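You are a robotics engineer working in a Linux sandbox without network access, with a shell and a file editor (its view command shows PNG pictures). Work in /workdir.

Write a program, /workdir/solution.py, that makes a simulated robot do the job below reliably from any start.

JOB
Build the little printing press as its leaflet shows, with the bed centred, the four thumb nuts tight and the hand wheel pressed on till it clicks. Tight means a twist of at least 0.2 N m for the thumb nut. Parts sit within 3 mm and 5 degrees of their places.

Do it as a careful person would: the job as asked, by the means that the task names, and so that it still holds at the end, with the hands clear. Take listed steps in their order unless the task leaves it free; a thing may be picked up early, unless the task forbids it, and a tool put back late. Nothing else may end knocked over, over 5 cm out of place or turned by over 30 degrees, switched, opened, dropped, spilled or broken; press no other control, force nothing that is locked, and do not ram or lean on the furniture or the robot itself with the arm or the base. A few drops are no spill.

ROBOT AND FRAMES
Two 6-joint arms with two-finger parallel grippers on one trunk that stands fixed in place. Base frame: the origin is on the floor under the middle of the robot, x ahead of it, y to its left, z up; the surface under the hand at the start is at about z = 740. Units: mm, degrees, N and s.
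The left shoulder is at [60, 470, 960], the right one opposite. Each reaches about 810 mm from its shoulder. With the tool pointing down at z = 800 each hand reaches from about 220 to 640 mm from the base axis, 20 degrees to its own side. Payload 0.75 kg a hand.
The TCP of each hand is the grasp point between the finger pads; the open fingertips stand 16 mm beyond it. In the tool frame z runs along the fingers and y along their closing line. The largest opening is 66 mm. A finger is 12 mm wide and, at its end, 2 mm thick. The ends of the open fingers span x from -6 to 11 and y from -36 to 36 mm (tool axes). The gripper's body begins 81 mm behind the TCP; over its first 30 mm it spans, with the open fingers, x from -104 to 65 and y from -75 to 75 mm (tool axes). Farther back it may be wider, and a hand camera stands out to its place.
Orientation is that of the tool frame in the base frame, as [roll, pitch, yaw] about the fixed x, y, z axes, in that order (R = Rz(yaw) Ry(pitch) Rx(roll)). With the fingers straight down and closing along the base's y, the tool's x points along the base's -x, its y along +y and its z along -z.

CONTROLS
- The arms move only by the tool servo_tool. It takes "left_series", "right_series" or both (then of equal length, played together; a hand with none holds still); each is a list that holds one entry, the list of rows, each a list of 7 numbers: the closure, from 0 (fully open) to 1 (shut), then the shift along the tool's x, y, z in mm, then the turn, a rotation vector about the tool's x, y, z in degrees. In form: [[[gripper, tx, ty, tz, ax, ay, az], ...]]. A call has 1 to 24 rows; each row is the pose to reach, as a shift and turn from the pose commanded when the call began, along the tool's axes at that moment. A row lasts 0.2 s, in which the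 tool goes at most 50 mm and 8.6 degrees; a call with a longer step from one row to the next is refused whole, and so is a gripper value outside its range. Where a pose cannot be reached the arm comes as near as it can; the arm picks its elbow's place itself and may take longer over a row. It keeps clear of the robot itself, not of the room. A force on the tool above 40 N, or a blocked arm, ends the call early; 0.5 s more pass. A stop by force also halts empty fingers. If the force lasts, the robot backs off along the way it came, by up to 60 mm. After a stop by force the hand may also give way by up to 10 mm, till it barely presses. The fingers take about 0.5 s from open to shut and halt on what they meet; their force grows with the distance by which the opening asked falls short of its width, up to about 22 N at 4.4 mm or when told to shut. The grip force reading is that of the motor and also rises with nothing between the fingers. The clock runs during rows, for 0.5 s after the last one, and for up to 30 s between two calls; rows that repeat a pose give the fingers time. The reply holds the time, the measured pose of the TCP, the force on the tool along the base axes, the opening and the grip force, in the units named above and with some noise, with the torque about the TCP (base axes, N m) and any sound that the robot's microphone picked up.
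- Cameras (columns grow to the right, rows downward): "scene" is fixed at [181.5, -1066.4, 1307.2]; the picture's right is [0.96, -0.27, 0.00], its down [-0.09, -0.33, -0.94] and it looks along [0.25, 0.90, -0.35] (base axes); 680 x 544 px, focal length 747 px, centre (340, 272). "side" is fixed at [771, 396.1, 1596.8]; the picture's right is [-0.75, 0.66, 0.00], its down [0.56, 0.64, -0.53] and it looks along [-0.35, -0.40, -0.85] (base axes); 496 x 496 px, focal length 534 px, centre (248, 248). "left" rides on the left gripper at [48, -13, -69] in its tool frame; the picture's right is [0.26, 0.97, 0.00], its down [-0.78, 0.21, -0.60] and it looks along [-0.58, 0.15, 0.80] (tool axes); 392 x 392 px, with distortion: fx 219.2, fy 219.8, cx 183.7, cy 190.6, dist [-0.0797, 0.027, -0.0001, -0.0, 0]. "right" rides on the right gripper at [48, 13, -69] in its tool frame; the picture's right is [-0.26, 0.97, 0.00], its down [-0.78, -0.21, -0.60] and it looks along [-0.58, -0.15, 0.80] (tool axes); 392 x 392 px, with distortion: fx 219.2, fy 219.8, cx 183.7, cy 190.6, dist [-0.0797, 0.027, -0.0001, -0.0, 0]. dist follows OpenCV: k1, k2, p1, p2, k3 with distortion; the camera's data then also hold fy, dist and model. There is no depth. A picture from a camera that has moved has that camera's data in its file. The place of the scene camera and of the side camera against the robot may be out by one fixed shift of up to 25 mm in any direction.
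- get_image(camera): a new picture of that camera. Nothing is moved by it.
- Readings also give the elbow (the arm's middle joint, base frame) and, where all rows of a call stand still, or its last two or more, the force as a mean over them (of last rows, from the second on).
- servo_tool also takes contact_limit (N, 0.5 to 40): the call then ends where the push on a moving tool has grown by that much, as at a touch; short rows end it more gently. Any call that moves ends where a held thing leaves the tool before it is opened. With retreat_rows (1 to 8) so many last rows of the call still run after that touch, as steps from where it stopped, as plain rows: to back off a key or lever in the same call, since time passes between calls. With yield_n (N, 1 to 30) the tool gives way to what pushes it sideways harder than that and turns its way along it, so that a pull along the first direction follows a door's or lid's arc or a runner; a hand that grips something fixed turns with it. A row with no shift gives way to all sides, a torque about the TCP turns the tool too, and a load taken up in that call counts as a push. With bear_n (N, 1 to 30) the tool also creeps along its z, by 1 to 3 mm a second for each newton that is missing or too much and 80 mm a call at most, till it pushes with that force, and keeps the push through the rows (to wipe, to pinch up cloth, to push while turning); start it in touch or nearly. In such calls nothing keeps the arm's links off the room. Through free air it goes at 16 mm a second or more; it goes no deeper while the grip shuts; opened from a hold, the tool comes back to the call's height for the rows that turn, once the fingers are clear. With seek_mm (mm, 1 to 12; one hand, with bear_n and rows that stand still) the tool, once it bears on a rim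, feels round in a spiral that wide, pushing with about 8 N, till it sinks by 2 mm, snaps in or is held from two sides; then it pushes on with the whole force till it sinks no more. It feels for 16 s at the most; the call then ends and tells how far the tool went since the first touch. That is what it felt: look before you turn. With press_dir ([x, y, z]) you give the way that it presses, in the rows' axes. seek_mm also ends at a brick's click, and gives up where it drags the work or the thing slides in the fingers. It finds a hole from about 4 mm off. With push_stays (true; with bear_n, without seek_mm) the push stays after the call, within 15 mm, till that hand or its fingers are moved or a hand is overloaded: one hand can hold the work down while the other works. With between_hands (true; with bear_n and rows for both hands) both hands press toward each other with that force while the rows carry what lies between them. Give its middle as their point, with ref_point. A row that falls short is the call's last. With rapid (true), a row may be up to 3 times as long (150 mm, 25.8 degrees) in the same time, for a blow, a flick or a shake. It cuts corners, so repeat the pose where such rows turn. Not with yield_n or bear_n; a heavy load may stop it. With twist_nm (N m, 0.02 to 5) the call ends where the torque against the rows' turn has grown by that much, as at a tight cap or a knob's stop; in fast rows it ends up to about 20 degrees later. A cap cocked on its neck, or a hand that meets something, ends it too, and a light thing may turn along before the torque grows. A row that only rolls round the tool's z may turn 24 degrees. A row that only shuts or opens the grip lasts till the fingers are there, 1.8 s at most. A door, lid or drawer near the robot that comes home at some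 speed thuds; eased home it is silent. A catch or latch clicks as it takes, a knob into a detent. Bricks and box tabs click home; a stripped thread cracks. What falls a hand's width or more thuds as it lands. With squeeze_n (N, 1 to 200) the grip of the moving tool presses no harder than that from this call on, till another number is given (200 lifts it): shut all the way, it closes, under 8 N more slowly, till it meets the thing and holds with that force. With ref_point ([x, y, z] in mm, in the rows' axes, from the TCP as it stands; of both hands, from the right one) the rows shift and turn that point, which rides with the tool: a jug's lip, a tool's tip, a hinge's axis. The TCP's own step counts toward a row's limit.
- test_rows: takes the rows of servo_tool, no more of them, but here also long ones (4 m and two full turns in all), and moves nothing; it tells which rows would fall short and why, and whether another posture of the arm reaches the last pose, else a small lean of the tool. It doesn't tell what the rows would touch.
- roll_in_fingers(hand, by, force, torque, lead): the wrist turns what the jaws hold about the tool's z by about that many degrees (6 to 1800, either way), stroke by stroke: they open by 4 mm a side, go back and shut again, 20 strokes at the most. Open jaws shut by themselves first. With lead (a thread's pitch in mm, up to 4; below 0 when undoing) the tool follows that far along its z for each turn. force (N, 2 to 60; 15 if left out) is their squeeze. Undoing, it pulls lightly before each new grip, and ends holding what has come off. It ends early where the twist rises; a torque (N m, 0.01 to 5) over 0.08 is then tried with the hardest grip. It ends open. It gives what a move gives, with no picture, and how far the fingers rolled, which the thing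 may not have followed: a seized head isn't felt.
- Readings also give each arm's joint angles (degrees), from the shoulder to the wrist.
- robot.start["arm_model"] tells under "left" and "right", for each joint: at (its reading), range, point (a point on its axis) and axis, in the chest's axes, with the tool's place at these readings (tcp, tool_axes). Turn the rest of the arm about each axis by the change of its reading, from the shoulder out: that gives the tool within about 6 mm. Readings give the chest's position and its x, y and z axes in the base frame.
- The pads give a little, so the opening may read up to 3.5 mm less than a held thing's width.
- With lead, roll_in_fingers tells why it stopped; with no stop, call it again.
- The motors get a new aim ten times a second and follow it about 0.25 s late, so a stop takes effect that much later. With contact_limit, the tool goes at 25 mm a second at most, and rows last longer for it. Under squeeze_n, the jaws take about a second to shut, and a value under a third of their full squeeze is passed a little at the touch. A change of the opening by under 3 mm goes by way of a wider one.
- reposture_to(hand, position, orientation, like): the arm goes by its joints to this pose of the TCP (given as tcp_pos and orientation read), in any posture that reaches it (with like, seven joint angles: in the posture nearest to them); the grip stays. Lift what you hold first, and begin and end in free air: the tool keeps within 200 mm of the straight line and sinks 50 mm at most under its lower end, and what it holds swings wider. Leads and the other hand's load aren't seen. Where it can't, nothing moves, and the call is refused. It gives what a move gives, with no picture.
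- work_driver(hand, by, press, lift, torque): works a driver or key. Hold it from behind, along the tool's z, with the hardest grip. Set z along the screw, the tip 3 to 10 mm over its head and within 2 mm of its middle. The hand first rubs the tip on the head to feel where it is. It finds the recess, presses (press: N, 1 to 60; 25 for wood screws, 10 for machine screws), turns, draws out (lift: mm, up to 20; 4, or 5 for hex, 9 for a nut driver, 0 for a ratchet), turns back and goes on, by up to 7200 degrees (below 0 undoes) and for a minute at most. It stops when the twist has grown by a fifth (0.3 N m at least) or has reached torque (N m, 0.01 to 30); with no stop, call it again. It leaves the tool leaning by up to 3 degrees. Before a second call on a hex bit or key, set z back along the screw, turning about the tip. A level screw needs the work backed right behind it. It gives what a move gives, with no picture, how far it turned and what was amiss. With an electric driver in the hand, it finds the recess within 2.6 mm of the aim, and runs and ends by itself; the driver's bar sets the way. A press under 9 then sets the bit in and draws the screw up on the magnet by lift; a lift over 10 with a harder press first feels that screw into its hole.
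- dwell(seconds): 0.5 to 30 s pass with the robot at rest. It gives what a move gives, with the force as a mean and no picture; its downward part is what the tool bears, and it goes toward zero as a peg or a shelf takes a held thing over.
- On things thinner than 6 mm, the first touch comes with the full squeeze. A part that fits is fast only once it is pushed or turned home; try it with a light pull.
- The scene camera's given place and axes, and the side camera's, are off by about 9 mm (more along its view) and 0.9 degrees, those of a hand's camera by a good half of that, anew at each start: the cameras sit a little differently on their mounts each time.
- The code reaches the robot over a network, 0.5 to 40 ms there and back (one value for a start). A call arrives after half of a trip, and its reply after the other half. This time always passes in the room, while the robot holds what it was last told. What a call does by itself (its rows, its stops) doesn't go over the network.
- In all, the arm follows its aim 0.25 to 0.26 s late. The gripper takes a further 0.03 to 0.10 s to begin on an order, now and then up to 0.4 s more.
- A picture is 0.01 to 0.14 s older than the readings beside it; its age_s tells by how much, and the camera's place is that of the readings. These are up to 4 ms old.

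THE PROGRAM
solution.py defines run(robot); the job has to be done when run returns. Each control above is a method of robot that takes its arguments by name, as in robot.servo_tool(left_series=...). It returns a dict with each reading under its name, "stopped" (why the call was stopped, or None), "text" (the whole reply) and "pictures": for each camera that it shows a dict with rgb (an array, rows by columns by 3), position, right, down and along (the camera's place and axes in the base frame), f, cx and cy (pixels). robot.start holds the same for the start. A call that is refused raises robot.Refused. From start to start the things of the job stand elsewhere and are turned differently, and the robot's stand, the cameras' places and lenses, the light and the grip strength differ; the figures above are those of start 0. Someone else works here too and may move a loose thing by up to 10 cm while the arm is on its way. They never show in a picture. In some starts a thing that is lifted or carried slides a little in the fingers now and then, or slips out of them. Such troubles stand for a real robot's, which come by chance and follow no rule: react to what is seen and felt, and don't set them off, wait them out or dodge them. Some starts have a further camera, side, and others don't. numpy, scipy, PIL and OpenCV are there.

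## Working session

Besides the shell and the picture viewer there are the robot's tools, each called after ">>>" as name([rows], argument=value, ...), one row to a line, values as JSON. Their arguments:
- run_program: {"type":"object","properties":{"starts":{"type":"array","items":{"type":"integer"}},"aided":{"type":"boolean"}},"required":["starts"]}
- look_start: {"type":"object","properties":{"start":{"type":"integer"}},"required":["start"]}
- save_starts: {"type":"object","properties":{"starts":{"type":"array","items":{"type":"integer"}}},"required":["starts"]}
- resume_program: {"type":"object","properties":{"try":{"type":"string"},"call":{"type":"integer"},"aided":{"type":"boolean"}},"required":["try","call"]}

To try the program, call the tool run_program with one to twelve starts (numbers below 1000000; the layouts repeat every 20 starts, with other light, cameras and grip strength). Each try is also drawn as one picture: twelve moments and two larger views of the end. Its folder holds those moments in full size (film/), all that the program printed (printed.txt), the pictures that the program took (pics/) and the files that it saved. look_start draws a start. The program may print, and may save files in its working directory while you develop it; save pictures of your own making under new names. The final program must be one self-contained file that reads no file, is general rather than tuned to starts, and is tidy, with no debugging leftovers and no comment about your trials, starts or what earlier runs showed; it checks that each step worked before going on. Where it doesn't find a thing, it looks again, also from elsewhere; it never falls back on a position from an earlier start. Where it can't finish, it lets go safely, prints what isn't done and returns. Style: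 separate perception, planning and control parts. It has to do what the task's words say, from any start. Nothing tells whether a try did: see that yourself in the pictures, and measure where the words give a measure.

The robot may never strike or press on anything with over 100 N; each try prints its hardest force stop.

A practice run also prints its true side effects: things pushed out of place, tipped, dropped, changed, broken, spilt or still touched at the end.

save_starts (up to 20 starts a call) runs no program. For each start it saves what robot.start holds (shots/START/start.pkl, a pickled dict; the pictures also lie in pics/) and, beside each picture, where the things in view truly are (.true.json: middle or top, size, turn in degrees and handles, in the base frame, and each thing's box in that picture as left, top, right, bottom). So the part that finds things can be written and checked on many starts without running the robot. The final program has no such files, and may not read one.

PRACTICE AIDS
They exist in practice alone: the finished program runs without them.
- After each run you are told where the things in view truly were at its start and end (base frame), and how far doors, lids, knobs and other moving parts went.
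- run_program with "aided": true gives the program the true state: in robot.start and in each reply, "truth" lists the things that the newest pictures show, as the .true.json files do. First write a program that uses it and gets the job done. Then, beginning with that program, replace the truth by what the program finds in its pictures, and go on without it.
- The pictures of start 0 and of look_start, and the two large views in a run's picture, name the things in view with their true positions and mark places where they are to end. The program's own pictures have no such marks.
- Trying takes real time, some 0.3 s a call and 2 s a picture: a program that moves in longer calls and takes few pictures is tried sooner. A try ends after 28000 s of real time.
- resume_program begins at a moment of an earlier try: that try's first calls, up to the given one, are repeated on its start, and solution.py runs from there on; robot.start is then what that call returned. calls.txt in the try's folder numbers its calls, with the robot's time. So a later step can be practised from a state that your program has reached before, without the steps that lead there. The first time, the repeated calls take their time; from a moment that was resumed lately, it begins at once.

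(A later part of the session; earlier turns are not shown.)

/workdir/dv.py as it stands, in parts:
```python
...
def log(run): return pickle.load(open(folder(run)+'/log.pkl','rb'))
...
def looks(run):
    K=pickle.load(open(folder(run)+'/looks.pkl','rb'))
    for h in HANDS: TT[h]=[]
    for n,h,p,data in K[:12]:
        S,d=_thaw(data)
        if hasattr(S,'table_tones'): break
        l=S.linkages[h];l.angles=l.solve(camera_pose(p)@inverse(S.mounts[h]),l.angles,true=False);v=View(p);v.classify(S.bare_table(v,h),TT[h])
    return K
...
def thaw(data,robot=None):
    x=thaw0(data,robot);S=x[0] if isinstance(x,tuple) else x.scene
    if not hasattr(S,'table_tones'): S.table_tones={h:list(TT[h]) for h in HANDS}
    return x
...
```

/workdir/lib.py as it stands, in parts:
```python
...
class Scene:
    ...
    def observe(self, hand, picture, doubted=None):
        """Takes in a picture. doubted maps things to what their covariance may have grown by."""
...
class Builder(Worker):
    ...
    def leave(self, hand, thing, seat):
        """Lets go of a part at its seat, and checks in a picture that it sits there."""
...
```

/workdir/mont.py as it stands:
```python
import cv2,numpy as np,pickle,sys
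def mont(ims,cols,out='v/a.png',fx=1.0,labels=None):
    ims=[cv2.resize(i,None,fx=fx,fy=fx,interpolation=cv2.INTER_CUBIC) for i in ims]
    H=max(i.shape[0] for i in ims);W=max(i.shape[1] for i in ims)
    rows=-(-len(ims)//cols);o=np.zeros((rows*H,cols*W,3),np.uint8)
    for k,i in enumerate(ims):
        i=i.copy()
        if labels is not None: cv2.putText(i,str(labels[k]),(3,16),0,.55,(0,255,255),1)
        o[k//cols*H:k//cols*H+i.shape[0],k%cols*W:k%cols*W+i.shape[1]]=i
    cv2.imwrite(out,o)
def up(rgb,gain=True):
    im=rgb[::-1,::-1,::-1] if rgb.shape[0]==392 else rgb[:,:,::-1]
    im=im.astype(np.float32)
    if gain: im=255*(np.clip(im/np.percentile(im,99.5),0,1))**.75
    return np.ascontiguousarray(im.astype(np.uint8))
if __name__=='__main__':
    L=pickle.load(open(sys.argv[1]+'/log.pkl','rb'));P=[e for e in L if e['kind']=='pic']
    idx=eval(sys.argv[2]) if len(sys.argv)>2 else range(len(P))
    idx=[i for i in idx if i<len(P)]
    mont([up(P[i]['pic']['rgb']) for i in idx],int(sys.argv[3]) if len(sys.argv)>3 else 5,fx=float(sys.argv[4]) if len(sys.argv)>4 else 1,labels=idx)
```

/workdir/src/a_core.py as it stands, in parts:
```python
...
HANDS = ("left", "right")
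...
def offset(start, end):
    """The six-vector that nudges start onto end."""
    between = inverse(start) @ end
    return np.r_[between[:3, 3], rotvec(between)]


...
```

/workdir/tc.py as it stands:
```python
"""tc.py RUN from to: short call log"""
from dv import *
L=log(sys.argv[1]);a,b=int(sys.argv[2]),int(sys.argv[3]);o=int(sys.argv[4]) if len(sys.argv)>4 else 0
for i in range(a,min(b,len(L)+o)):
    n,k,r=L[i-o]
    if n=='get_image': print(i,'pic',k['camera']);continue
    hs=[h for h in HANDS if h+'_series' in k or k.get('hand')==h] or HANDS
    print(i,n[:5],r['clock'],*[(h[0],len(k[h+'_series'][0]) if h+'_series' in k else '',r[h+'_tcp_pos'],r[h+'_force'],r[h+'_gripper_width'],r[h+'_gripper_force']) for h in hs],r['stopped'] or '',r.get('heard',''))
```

```bash
cd /workdir && cat lk.py; python3 tc.py 023_start67 2038 2052; python3 tc.py 023_start67 1372 1384; python3 tc.py 023_start64 1160 1166; python3 tc.py 023_start64 1263 1270; grep -n "press\|TROUBLE" runs/023_start64/printed.txt | tail -20;  grep -n "press\|TROUBLE" runs/023_start60/printed.txt | tail -20; python3 - <<'E'
from dv import *
for s,cs in (('64',(1147,1157,1161,1261,1263,1265)),('67',(2046,2048,2072,2084))):
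    K=looks('023_start'+s)
    print(s,[(i,n) for i,(n,h,p,d) in enumerate(K) if any(abs(n-c)<2 for c in cs)])
L=log('023_start64');print(L[1262][2]['text'])
E
```

```text
"""lk.py RUN "indices or c<call>" cols fx [plain]: redo looks with the current lib and draw them"""
from dv import *
K=looks(sys.argv[1]);idx=eval(sys.argv[2]);cols=int(sys.argv[3]) if len(sys.argv)>3 else 4;fx=float(sys.argv[4]) if len(sys.argv)>4 else 1
ims=[];lab=[]
for i in idx:
    if i>=len(K): continue
    S,v,h=replay(K[i]);ims.append(draw(S,v,h,fx,len(sys.argv)>5));lab.append(f'{i%len(K)} c{K[i][0]} {h[0]}');print(lab[-1],fits(S))
mont.mont(ims,cols,labels=lab)
2038 pic right
2039 servo 3569.0 ('r', 5, [336.1, -116.3, 925.7], [-7.6, -9.8, -1.6], 66.0, 0.1)  
2040 pic right
2041 servo 3574.2 ('r', 15, [287.9, -101.8, 887.9], [8.1, 12.5, -2.1], 66.0, 0.0)  
2042 pic right
2043 servo 3576.5 ('r', 4, [293.7, -103.3, 857.6], [-0.5, 1.8, 6.4], 66.0, 0.0)  
2044 pic right
2045 servo 3579.2 ('r', 6, [293.0, -102.8, 831.6], [0.7, 1.2, 4.8], 66.0, 0.0)  
2046 servo 3580.7 ('r', 1, [293.0, -103.0, 831.1], [-1.4, -0.6, 4.3], 54.7, 33.0)  
2047 servo 3582.1 ('r', 4, [294.1, -110.7, 851.6], [4.9, 8.6, -12.7], 54.7, 33.1)  pop
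2048 pic right
2049 servo 3584.7 ('r', 5, [290.2, -127.1, 913.7], [8.2, 11.5, -3.1], 54.5, 32.9)  
2050 pic right
2051 servo 3588.2 ('r', 9, [287.8, -129.9, 830.5], [0.6, 1.0, 5.1], 54.5, 33.0)  
1372 pic right
1373 servo 1950.3 ('r', 3, [292.5, -116.5, 835.5], [-5.5, -9.7, 1.0], 52.8, 33.3)  
1374 servo 1951.1 ('r', 1, [292.1, -113.3, 836.1], [-2.3, -5.1, 2.0], 52.8, 32.8)  
1375 servo 1952.0 ('r', 2, [292.6, -109.1, 835.2], [-6.7, -11.6, 1.6], 52.8, 33.3)  
1376 servo 1953.0 ('r', 2, [293.9, -105.2, 834.9], [-5.3, -10.2, 1.3], 52.8, 32.7)  
1377 servo 1953.9 ('r', 2, [294.9, -101.4, 835.2], [-4.9, -10.5, 1.9], 52.8, 32.7)  
1378 servo 1955.0 ('r', 3, [294.7, -96.8, 835.8], [-0.7, -4.3, -7.0], 52.8, 32.2)  snap
1379 servo 1956.2 ('r', 3, [296.0, -95.8, 835.1], [5.0, -4.6, -2.9], 52.8, 32.6)  
1380 servo 1957.7 ('r', 3, [289.8, -72.6, 845.3], [-1.2, -2.6, -0.5], 0.1, 25.7) stopped in row 3 (right hand): the held thing left the tool; the commanded pose is now the measured one 
1381 servo 1958.5 ('r', 1, [289.8, -72.6, 845.3], [-1.4, -2.6, -0.4], 0.1, 25.4)  
1382 servo 1959.4 ('r', 1, [298.6, -79.3, 846.0], [1.5, -3.8, 2.4], 29.8, 0.1)  
1383 servo 1960.9 ('r', 5, [300.7, -81.6, 894.1], [1.2, 2.7, -6.6], 29.9, 0.2)  
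1160 servo 1679.4 ('r', 5, [290.4, -78.7, 889.5], [0.0, 0.9, -7.3], 66.0, 0.0)  
1161 servo 1680.8 ('r', 4, [283.4, -77.6, 898.1], [7.9, 14.0, -2.2], 66.0, 0.0)  
1162 pic right
1163 servo 1682.9 ('r', 4, [285.9, -81.7, 865.3], [-5.2, -10.0, 0.7], 66.0, 0.0)  
1164 pic right
1165 servo 1684.5 ('r', 1, [284.7, -79.1, 864.3], [-5.5, -9.0, 0.9], 66.0, 0.2)  
1263 pic right
1264 servo 1955.5 ('r', 1, [287.7, -91.1, 840.6], [-1.0, 2.3, 2.8], 66.0, 0.0)  
1265 servo 1957.1 ('r', 5, [280.3, -93.4, 887.6], [0.9, -0.1, -7.9], 66.0, 0.1)  
1266 servo 1960.0 ('r', 10, [292.4, -115.3, 866.1], [-1.7, -3.4, 2.9], 66.0, 0.0)  
1267 pic right
1268 servo 1965.2 ('r', 15, [314.7, -117.3, 857.0], [1.4, 2.3, 5.4], 66.0, 0.1)  
1269 pic right
159:TROUBLE the silver roller is not where it was 753.6
292:   press 4 [-2.2  0.5 -0.7  0.2  1.1 -0.5] [3.0, -1.4, -5.0] snap
293:   press 7 [-2.5  0.9 -1.2  0.6  1.9 -1.9] [-1.6, -13.3, -2.5] None
294:   press 10 [ -3.   -5.1 -10.1   2.3   4.3  -3.9] [-4.3, -16.8, -7.2] None
295:pressed [-2.7  0.9 -2.   0.1  4.3 -4.2]
296:TROUBLE the wheel does not click home 1675.1
298:   press 4 [-2.6  1.  -0.5 -0.   1.3  1.7] [-2.5, -9.2, -5.9] None
299:   press 7 [-2.7  1.4 -1.7  0.7  2.   0.9] [3.3, -5.4, -1.9] None
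300:   press 10 [-2.9  0.5 -6.3  2.   3.5 -0.1] [-0.2, -12.6, -3.3] None
301:TROUBLE a part slipped out of the fingers 1692.3
303:TROUBLE the wheel is not where it was 1718.8
304:TROUBLE the wheel is not where it was 1757.2
305:TROUBLE the wheel is not where it was 1785.3
306:TROUBLE the wheel is not where it was 1818.6
307:TROUBLE the right arm was stopped on its way: stopped in row 19 (right hand): the force on the tool passed its limit at 43 N (the readings are from after the stop); the commanded pose is now the measured one 1866.6
308:TROUBLE the wheel is not where it was 1873.0
309:TROUBLE the wheel is not where it was 1903.2
310:TROUBLE the wheel is not where it was 1953.0
311:TROUBLE the wheel is not where it was 1978.0
312:TROUBLE the wheel is not where it was 1996.7
268:   press 7 [-1.5  0.4 -2.1  1.   2.6 -2.6] [-3.8, -17.7, -3.5] None
269:   press 10 [-2.5  0.  -9.6  3.3  5.5 -4.5] [1.6, -12.3, -5.7] None
270:pressed [-2.7 -0.9 -2.8  3.6  5.5 -4.5]
271:TROUBLE the wheel does not click home 1605.2
273:   press 4 [-3.2  0.2 -2.7  4.   6.5  0.6] [3.2, -2.8, -1.9] None
274:   press 7 [-3.2  0.4 -3.   4.2  7.3 -0.6] [-2.0, -14.1, -1.3] None
275:   press 10 [-3.5  0.2 -8.1  5.4  9.6 -2.2] [2.2, -12.2, -3.0] None
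276:   press 13 [ -7.  -11.3 -24.2   8.7  13.3  -5.1] [0.1, -13.7, -8.6] None
277:pressed [-4.1  1.4 -4.9  4.7 12.9 -5.6]
278:TROUBLE the wheel does not click home 1623.3
279:TROUBLE the wheel is not where it was 1629.2
280:TROUBLE the wheel is not where it was 1646.5
281:TROUBLE the wheel is not where it was 1663.3
282:TROUBLE the wheel is not where it was 1694.4
283:TROUBLE the wheel is not where it was 1711.5
284:TROUBLE the wheel is not where it was 1728.8
285:TROUBLE the wheel is not where it was 1759.6
286:TROUBLE the wheel is not where it was 1776.7
287:TROUBLE the wheel is not where it was 1793.5
288:TROUBLE the wheel is not where it was 1810.8
64 [(235, 1147), (236, 1157), (237, 1162), (273, 1261), (274, 1263)]
67 [(594, 2048), (598, 2072), (599, 2084)]
clock: 1953.0
left_tcp_pos: [213.8, 378.5, 977.9]
left_orientation: [-179.9, 8.4, -178.9]
left_force: [0.3, 0.0, 0.0]
left_moment: [-0.03, 0.02, -0.02]
left_gripper_width: 41.7
left_gripper_force: 0.0
left_joint angles: [36.3, -38.4, 0.0, 139.3, -5.2, 72.5, 38.6]
left_elbow: [-51.3, 553.7, 1228.7]
right_tcp_pos: [287.8, -88.9, 844.1]
right_orientation: [-168.8, 21.0, -96.3]
right_force: [1.0, 5.8, 5.5]
right_moment: [-0.08, 0.24, -0.22]
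right_gripper_width: 66.0
right_gripper_force: 0.0
right_joint angles: [60.1, 16.8, 0.0, 115.8, -5.4, 24.0, -17.0]
right_elbow: [133.3, -343.1, 1229.7]
right joints allow a turn about the tool's z of: [190.0, -150.0]
chest position: [0.0, 0.1, 959.9]
chest axes: [[1.0, 0.0, 0.0], [0.0, 1.0, -0.0001], [0.0, 0.0001, 1.0]]
heard: pop
stops so far: 1, the hardest at 43 N
```

```bash
cd /workdir && python3 lk.py 023_start64 "[234,235,236,237,238,239,240,273,274]" 3 1.2 plain
```

```text
234 c1141 r clamp*:1.00/0.81 rest*:0.96/0.60 bed*:0.81/0.50 wheel*:0.94/0.72 nut*:0.86/0.56 nut*:0.84/0.55 clamp*:0.90/0.83 spacer*:1.00/0.85
235 c1147 r clamp*:1.00/0.81 rest*:0.96/0.62 bed*:0.78/0.54 wheel*:0.96/0.73 nut*:0.84/0.55 nut*:0.84/0.54 clamp*:0.90/0.83 spacer*:1.00/0.84
236 c1157 r base:1.00/0.80 nut*:0.73/0.55 clamp*:1.00/0.81 nut*:0.62/0.46 wheel*:0.95/0.72 nut*:0.85/0.63 nut*:0.84/0.60 clamp*:0.90/0.79
237 c1162 r base:1.00/0.83 nut*:0.93/0.65 clamp*:1.00/0.81 spacer*:1.00/0.37 nut*:0.92/0.71 rest*:0.93/0.52 bed*:0.93/0.54 wheel*:0.94/0.76 nut*:0.86/0.72 nut*:0.84/0.74 clamp*:1.00/0.78 spacer*:1.00/0.81
238 c1164 r base:1.00/0.83 nut*:0.92/0.53 clamp*:1.00/0.83 spacer*:1.00/0.62 nut*:0.89/0.56 rest*:0.95/0.63 bed*:0.77/0.44 wheel*:0.96/0.77 nut*:0.86/0.68 nut*:0.84/0.70 clamp*:1.00/0.78 spacer*:1.00/0.81
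239 c1176 r base:0.81/0.65 nut*:0.96/0.60 clamp*:1.00/0.84 spacer*:1.00/0.32 nut*:0.88/0.59 bed*:0.62/0.31 wheel? nut*:0.81/0.71 nut*:0.80/0.73 clamp*:1.00/0.80 spacer*:0.97/0.72
240 c1178 r base:0.85/0.67 nut*:0.92/0.70 clamp*:1.00/0.83 spacer*:1.00/0.54 nut*:0.94/0.71 rest*:0.96/0.50 bed*:0.86/0.20 wheel? nut*:0.82/0.77 nut*:0.78/0.72 clamp*:0.96/0.72 spacer*:1.00/0.79
273 c1261 r saddle*:0.82/0.52 wheel:0.82/0.55 nut*:0.78/0.54 nut*:1.00/0.79 clamp*:0.98/0.74 spacer*:1.00/0.67 silver*:0.81/0.33
274 c1263 r base:0.77/0.65 nut*:0.70/0.63 clamp*:1.00/0.87 nut*:0.63/0.65 wheel? nut*:0.73/0.40 nut*:0.76/0.28 clamp*:1.00/0.78
```

View /workdir/v/a.png

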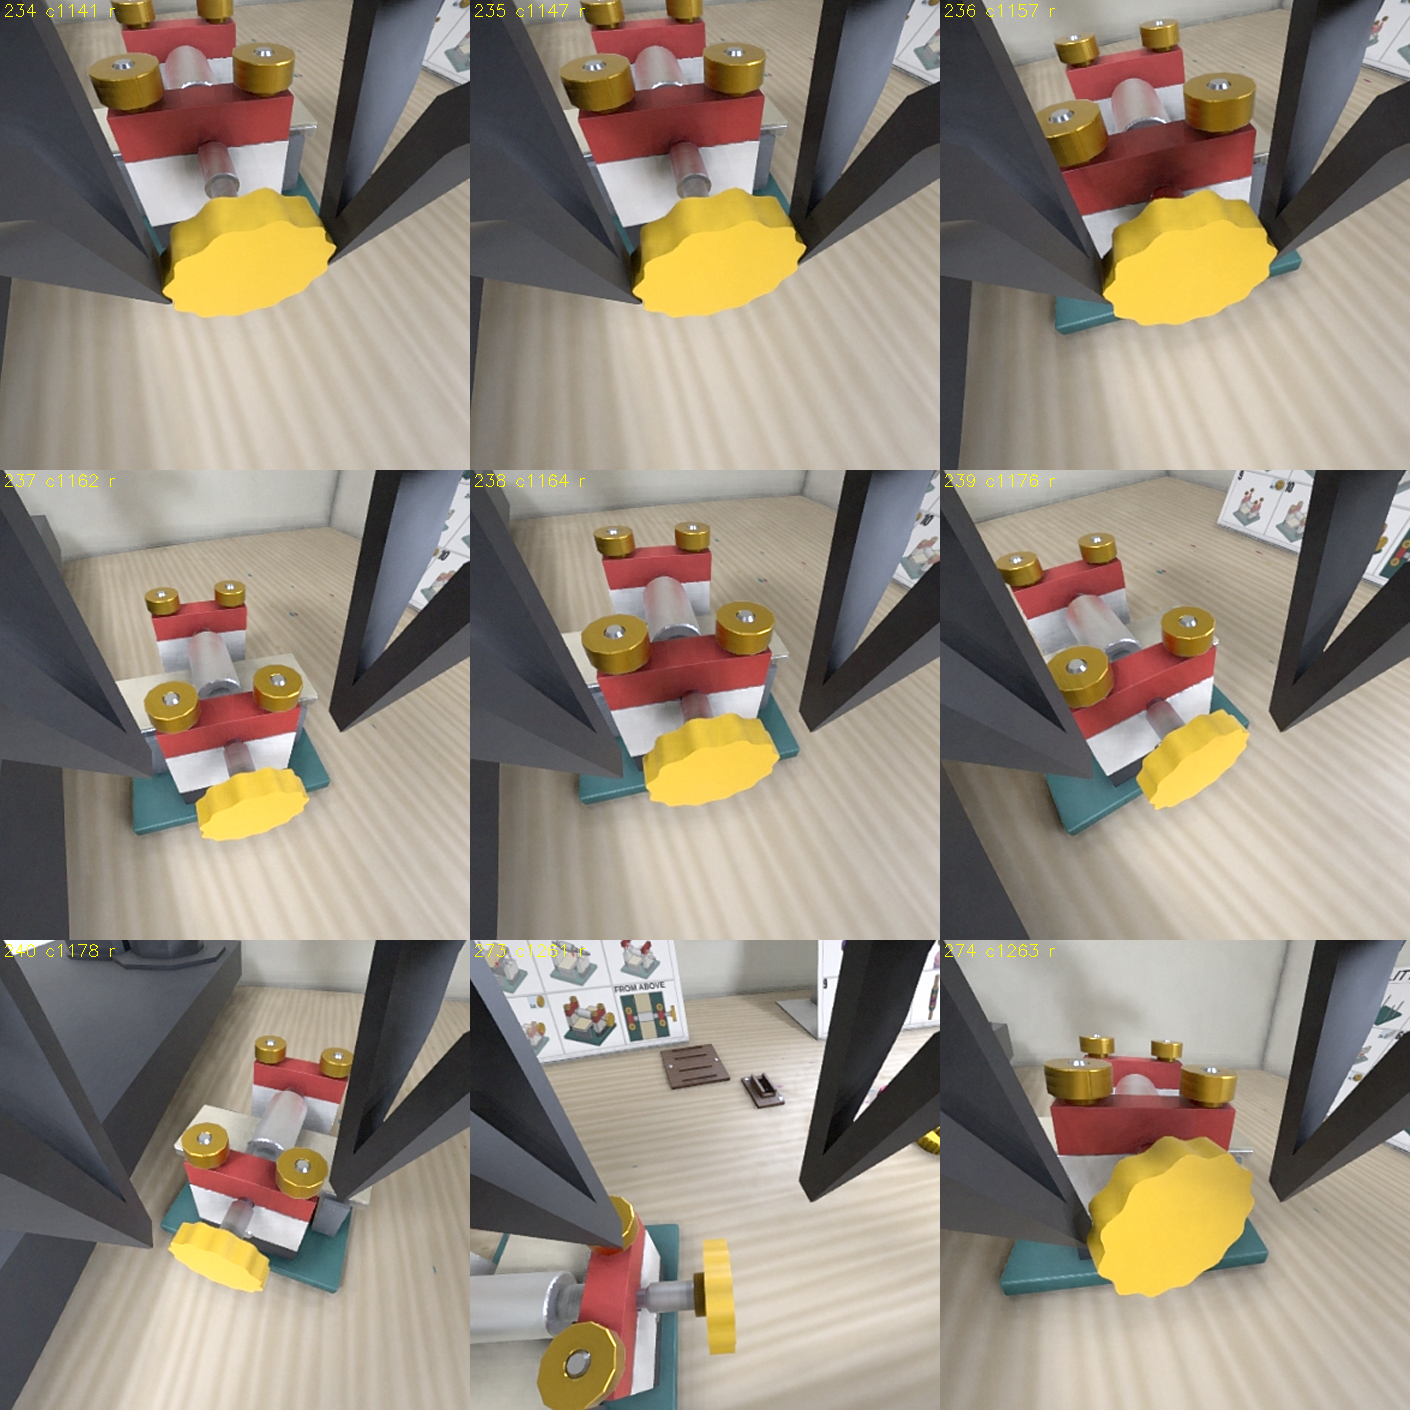

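```bash
cd /workdir && cat > ts2.py <<'E'
"""all looks taken by leave(): what the check would say"""
from dv import *
for s in sys.argv[1].split():
    K=looks('023_start'+s if len(s)==2 else s);out=[]
    for i,(n,h,p,data) in enumerate(K):
        S,d=thaw(data)
        th=[t for t in (d or {}) if t.holder not in HANDS and t.holder is not None]
        if not th: continue
        t=th[0];L0=t.local.copy()
        v=S.observe(h,p,d);o=offset(L0,t.local)
        out.append(f"{i}{t.kind[:3]}:{np.linalg.norm(o[:3]):.1f}/{np.abs(o[3:]).max():.0f}"+('' if t.fit else '?'))
    print(s,' '.join(out))
E
time python3 ts2.py "60 61 62 63 64 65 66 67"; cat tl.py; python3 tl.py "60 61 64 65 66" "silver roller" 190 | tail -30
```

```text
60 35sad:0.5/0 41sad:0.4/0 47bla:0.1/0 54res:0.2/0 61res:0.3/0 70res:0.4/0 77spa:0.5/1 86spa:0.9/0 104bed:0.7/0 115sil:1.0/0 122cla:2.4/1 128cla:0.8/0 134cla:0.4/0 140nut:1.1/0 155nut:2.3/0 177nut:0.9/0 197nut:1.3/0
61 41sad:0.4/0 48sad:0.6/0 54bla:1.4/0 61res:0.5/0 67res:0.6/0 73spa:0.5/0 79spa:0.4/0 98bed:1.5/0
62 41sad:0.8/0 47sad:0.6/0 53sad:0.5/0 59bla:0.7/0 65res:0.4/0 72res:0.6/0 79res:0.7/0 86res:2.6/1 98res:1.0/0 104res:0.6/0 110res:1.2/0 116res:0.6/0 124res:1.0/0 130res:0.8/0 137res:0.9/0 153res:1.1/0
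63 
64 31sad:0.3/0 37sad:0.4/0 43sad:0.2/0 49bla:0.7/1 56res:0.6/0 62res:0.6/0 69res:0.4/0 75res:0.5/0 81res:0.4/0 87res:0.5/0 93res:0.4/0 99spa:1.0/0 105spa:1.1/0 111spa:0.5/0 129bed:0.9/0 140sil:1.2/0 146cla:0.8/0 153cla:0.8/0 159nut:1.4/0 176nut:0.7/0 195nut:0.5/0 217nut:0.7/0
65 31sad:0.4/0 37sad:0.8/0 43bla:0.7/0 50res:0.6/0 56res:4.7/1 71res:0.5/0 77res:0.9/0 84res:0.4/0 90res:0.4/0 120res:0.9/0 127res:0.6/0 134spa:2.5/2 141spa:0.7/0 147spa:1.0/0 189spa:1.0/0 195bed:0.8/0 236sil:0.5/0 242cla:0.2/0 248cla:0.6/0 254nut:1.7/0 269nut:1.8/0 284nut:0.9/0 305nut:1.1/0
66 41sad:0.1/0 47sad:0.4/0 53bla:0.7/1 60res:0.5/0 67res:0.4/0 73spa:1.0/0 79spa:1.0/0 85spa:0.4/0 93bed:0.9/0
67 51sad:0.6/0 57sad:0.4/0 63bla:1.1/0 70res:3.7/3 78res:0.4/0 84res:0.4/0 91res:0.3/0 97res:0.4/0 103spa:0.5/0 109spa:0.2/0 206bed:0.6/0 214sil:0.4/0 220cla:1.8/2 226cla:3.4/3 235cla:0.9/1 241cla:0.6/0 247nut:0.8/0 264nut:0.4/0 280nut:2.6/0 296nut:1.3/0
"""tl.py "starts" kind: looks in which a kind is in plain view at short range, with its fit"""
from dv import *
ims=[];lab=[];kind=sys.argv[2];lim=float(sys.argv[3]) if len(sys.argv)>3 else 200
for s in sys.argv[1].split():
    K=looks('023_start'+s if len(s)==2 else s);c=0
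    for i,(n,h,p,data) in enumerate(K):
        S,d=thaw(data)
        T=[t for t in S.find(kind) if t.holder is None]
        if not T: continue
        cam=camera_pose(p)
        if np.linalg.norm(cam[:3,3]-S.frame(T[0])[:3,3])>lim: continue
        F0=S.frame(T[0]);lost=T[0].lost;f0=View.fit;got=[]
        def fit(self,vis,col,*a):
            f=f0(self,vis,col,*a)
            if f and col==T[0].shape.colour and np.linalg.norm((S.camera(h)@f.frame)[:3,3]-F0[:3,3])<30: got.append((np.array(f[3:6])*100).round().tolist())
            return f
        View.fit=fit;v=S.observe(h,p,d);View.fit=f0
        print(s,i,n,'lost' if lost else '',F0[:3,3],'->',S.frame(T[0])[:3,3],bool(T[0].fit),got[:3])
        if c<2: ims.append(draw(S,v,h,1.3,len(sys.argv)>4));lab.append(f'{s} {i}')
        c+=1
        if c>=3: break
mont.mont(ims[:12],4,labels=lab[:12])
60 42 167  [ 670.1 -161.   760.8] -> [ 670.3 -160.7  760.7] True [[79.0, 32.0, 86.0], [76.0, 33.0, 86.0]]
60 43 169  [ 670.4 -160.7  760.7] -> [ 670.4 -160.7  760.8] True [[79.0, 25.0, 61.0], [82.0, 25.0, 61.0]]
60 44 177  [ 670.3 -160.8  760.8] -> [ 670.2 -160.8  760.9] True [[68.0, 30.0, 54.0], [75.0, 31.0, 53.0]]
61 49 187  [ 679.8 -164.3  759.4] -> [ 679.  -161.   760.2] True [[68.0, 27.0, 90.0], [71.0, 27.0, 90.0]]
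61 50 189  [ 679.1 -160.9  760.1] -> [ 679.2 -160.9  760.1] False [[52.0, 17.0, 64.0], [52.0, 17.0, 64.0]]
61 51 194  [ 679.2 -160.9  760.1] -> [ 679.2 -160.7  760.1] False [[62.0, 14.0, 63.0], [62.0, 15.0, 62.0]]
64 45 177  [ 686.7 -147.2  759.9] -> [ 686.6 -146.8  760.1] True [[72.0, 24.0, 63.0], [73.0, 24.0, 63.0]]
64 46 183  [ 686.6 -146.8  760.1] -> [ 686.5 -146.8  760.2] True [[73.0, 26.0, 54.0], [70.0, 28.0, 54.0]]
64 130 540  [ 686.6 -146.7  760. ] -> [ 686.5 -146.6  760.1] True [[85.0, 22.0, 84.0]]
65 38 169  [ 681.2 -154.4  759.5] -> [ 680.4 -154.1  760.1] True [[82.0, 36.0, 96.0]]
65 39 171  [ 680.4 -154.1  760.1] -> [ 680.3 -154.1  760.1] True [[71.0, 26.0, 65.0], [69.0, 26.0, 65.0]]
65 40 178  [ 680.3 -154.1  760.1] -> [ 680.2 -154.1  760.2] True [[73.0, 27.0, 59.0], [74.0, 28.0, 59.0]]
66 49 175  [ 684.4 -148.4  759.8] -> [ 684.4 -148.4  759.7] False [[71.0, 15.0, 72.0], [75.0, 15.0, 73.0], [35.0, 16.0, 63.0]]
66 50 182  [ 684.4 -148.4  759.7] -> [ 684.5 -148.4  759.7] False [[69.0, 10.0, 53.0], [72.0, 11.0, 53.0]]
66 94 383  [ 684.2 -149.2  759.7] -> [ 684.2 -149.2  759.7] False [[84.0, 13.0, 85.0], [82.0, 13.0, 85.0], [78.0, 11.0, 96.0]]
real	1m59.190s
user	2m5.302s
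sys	0m4.027s
```

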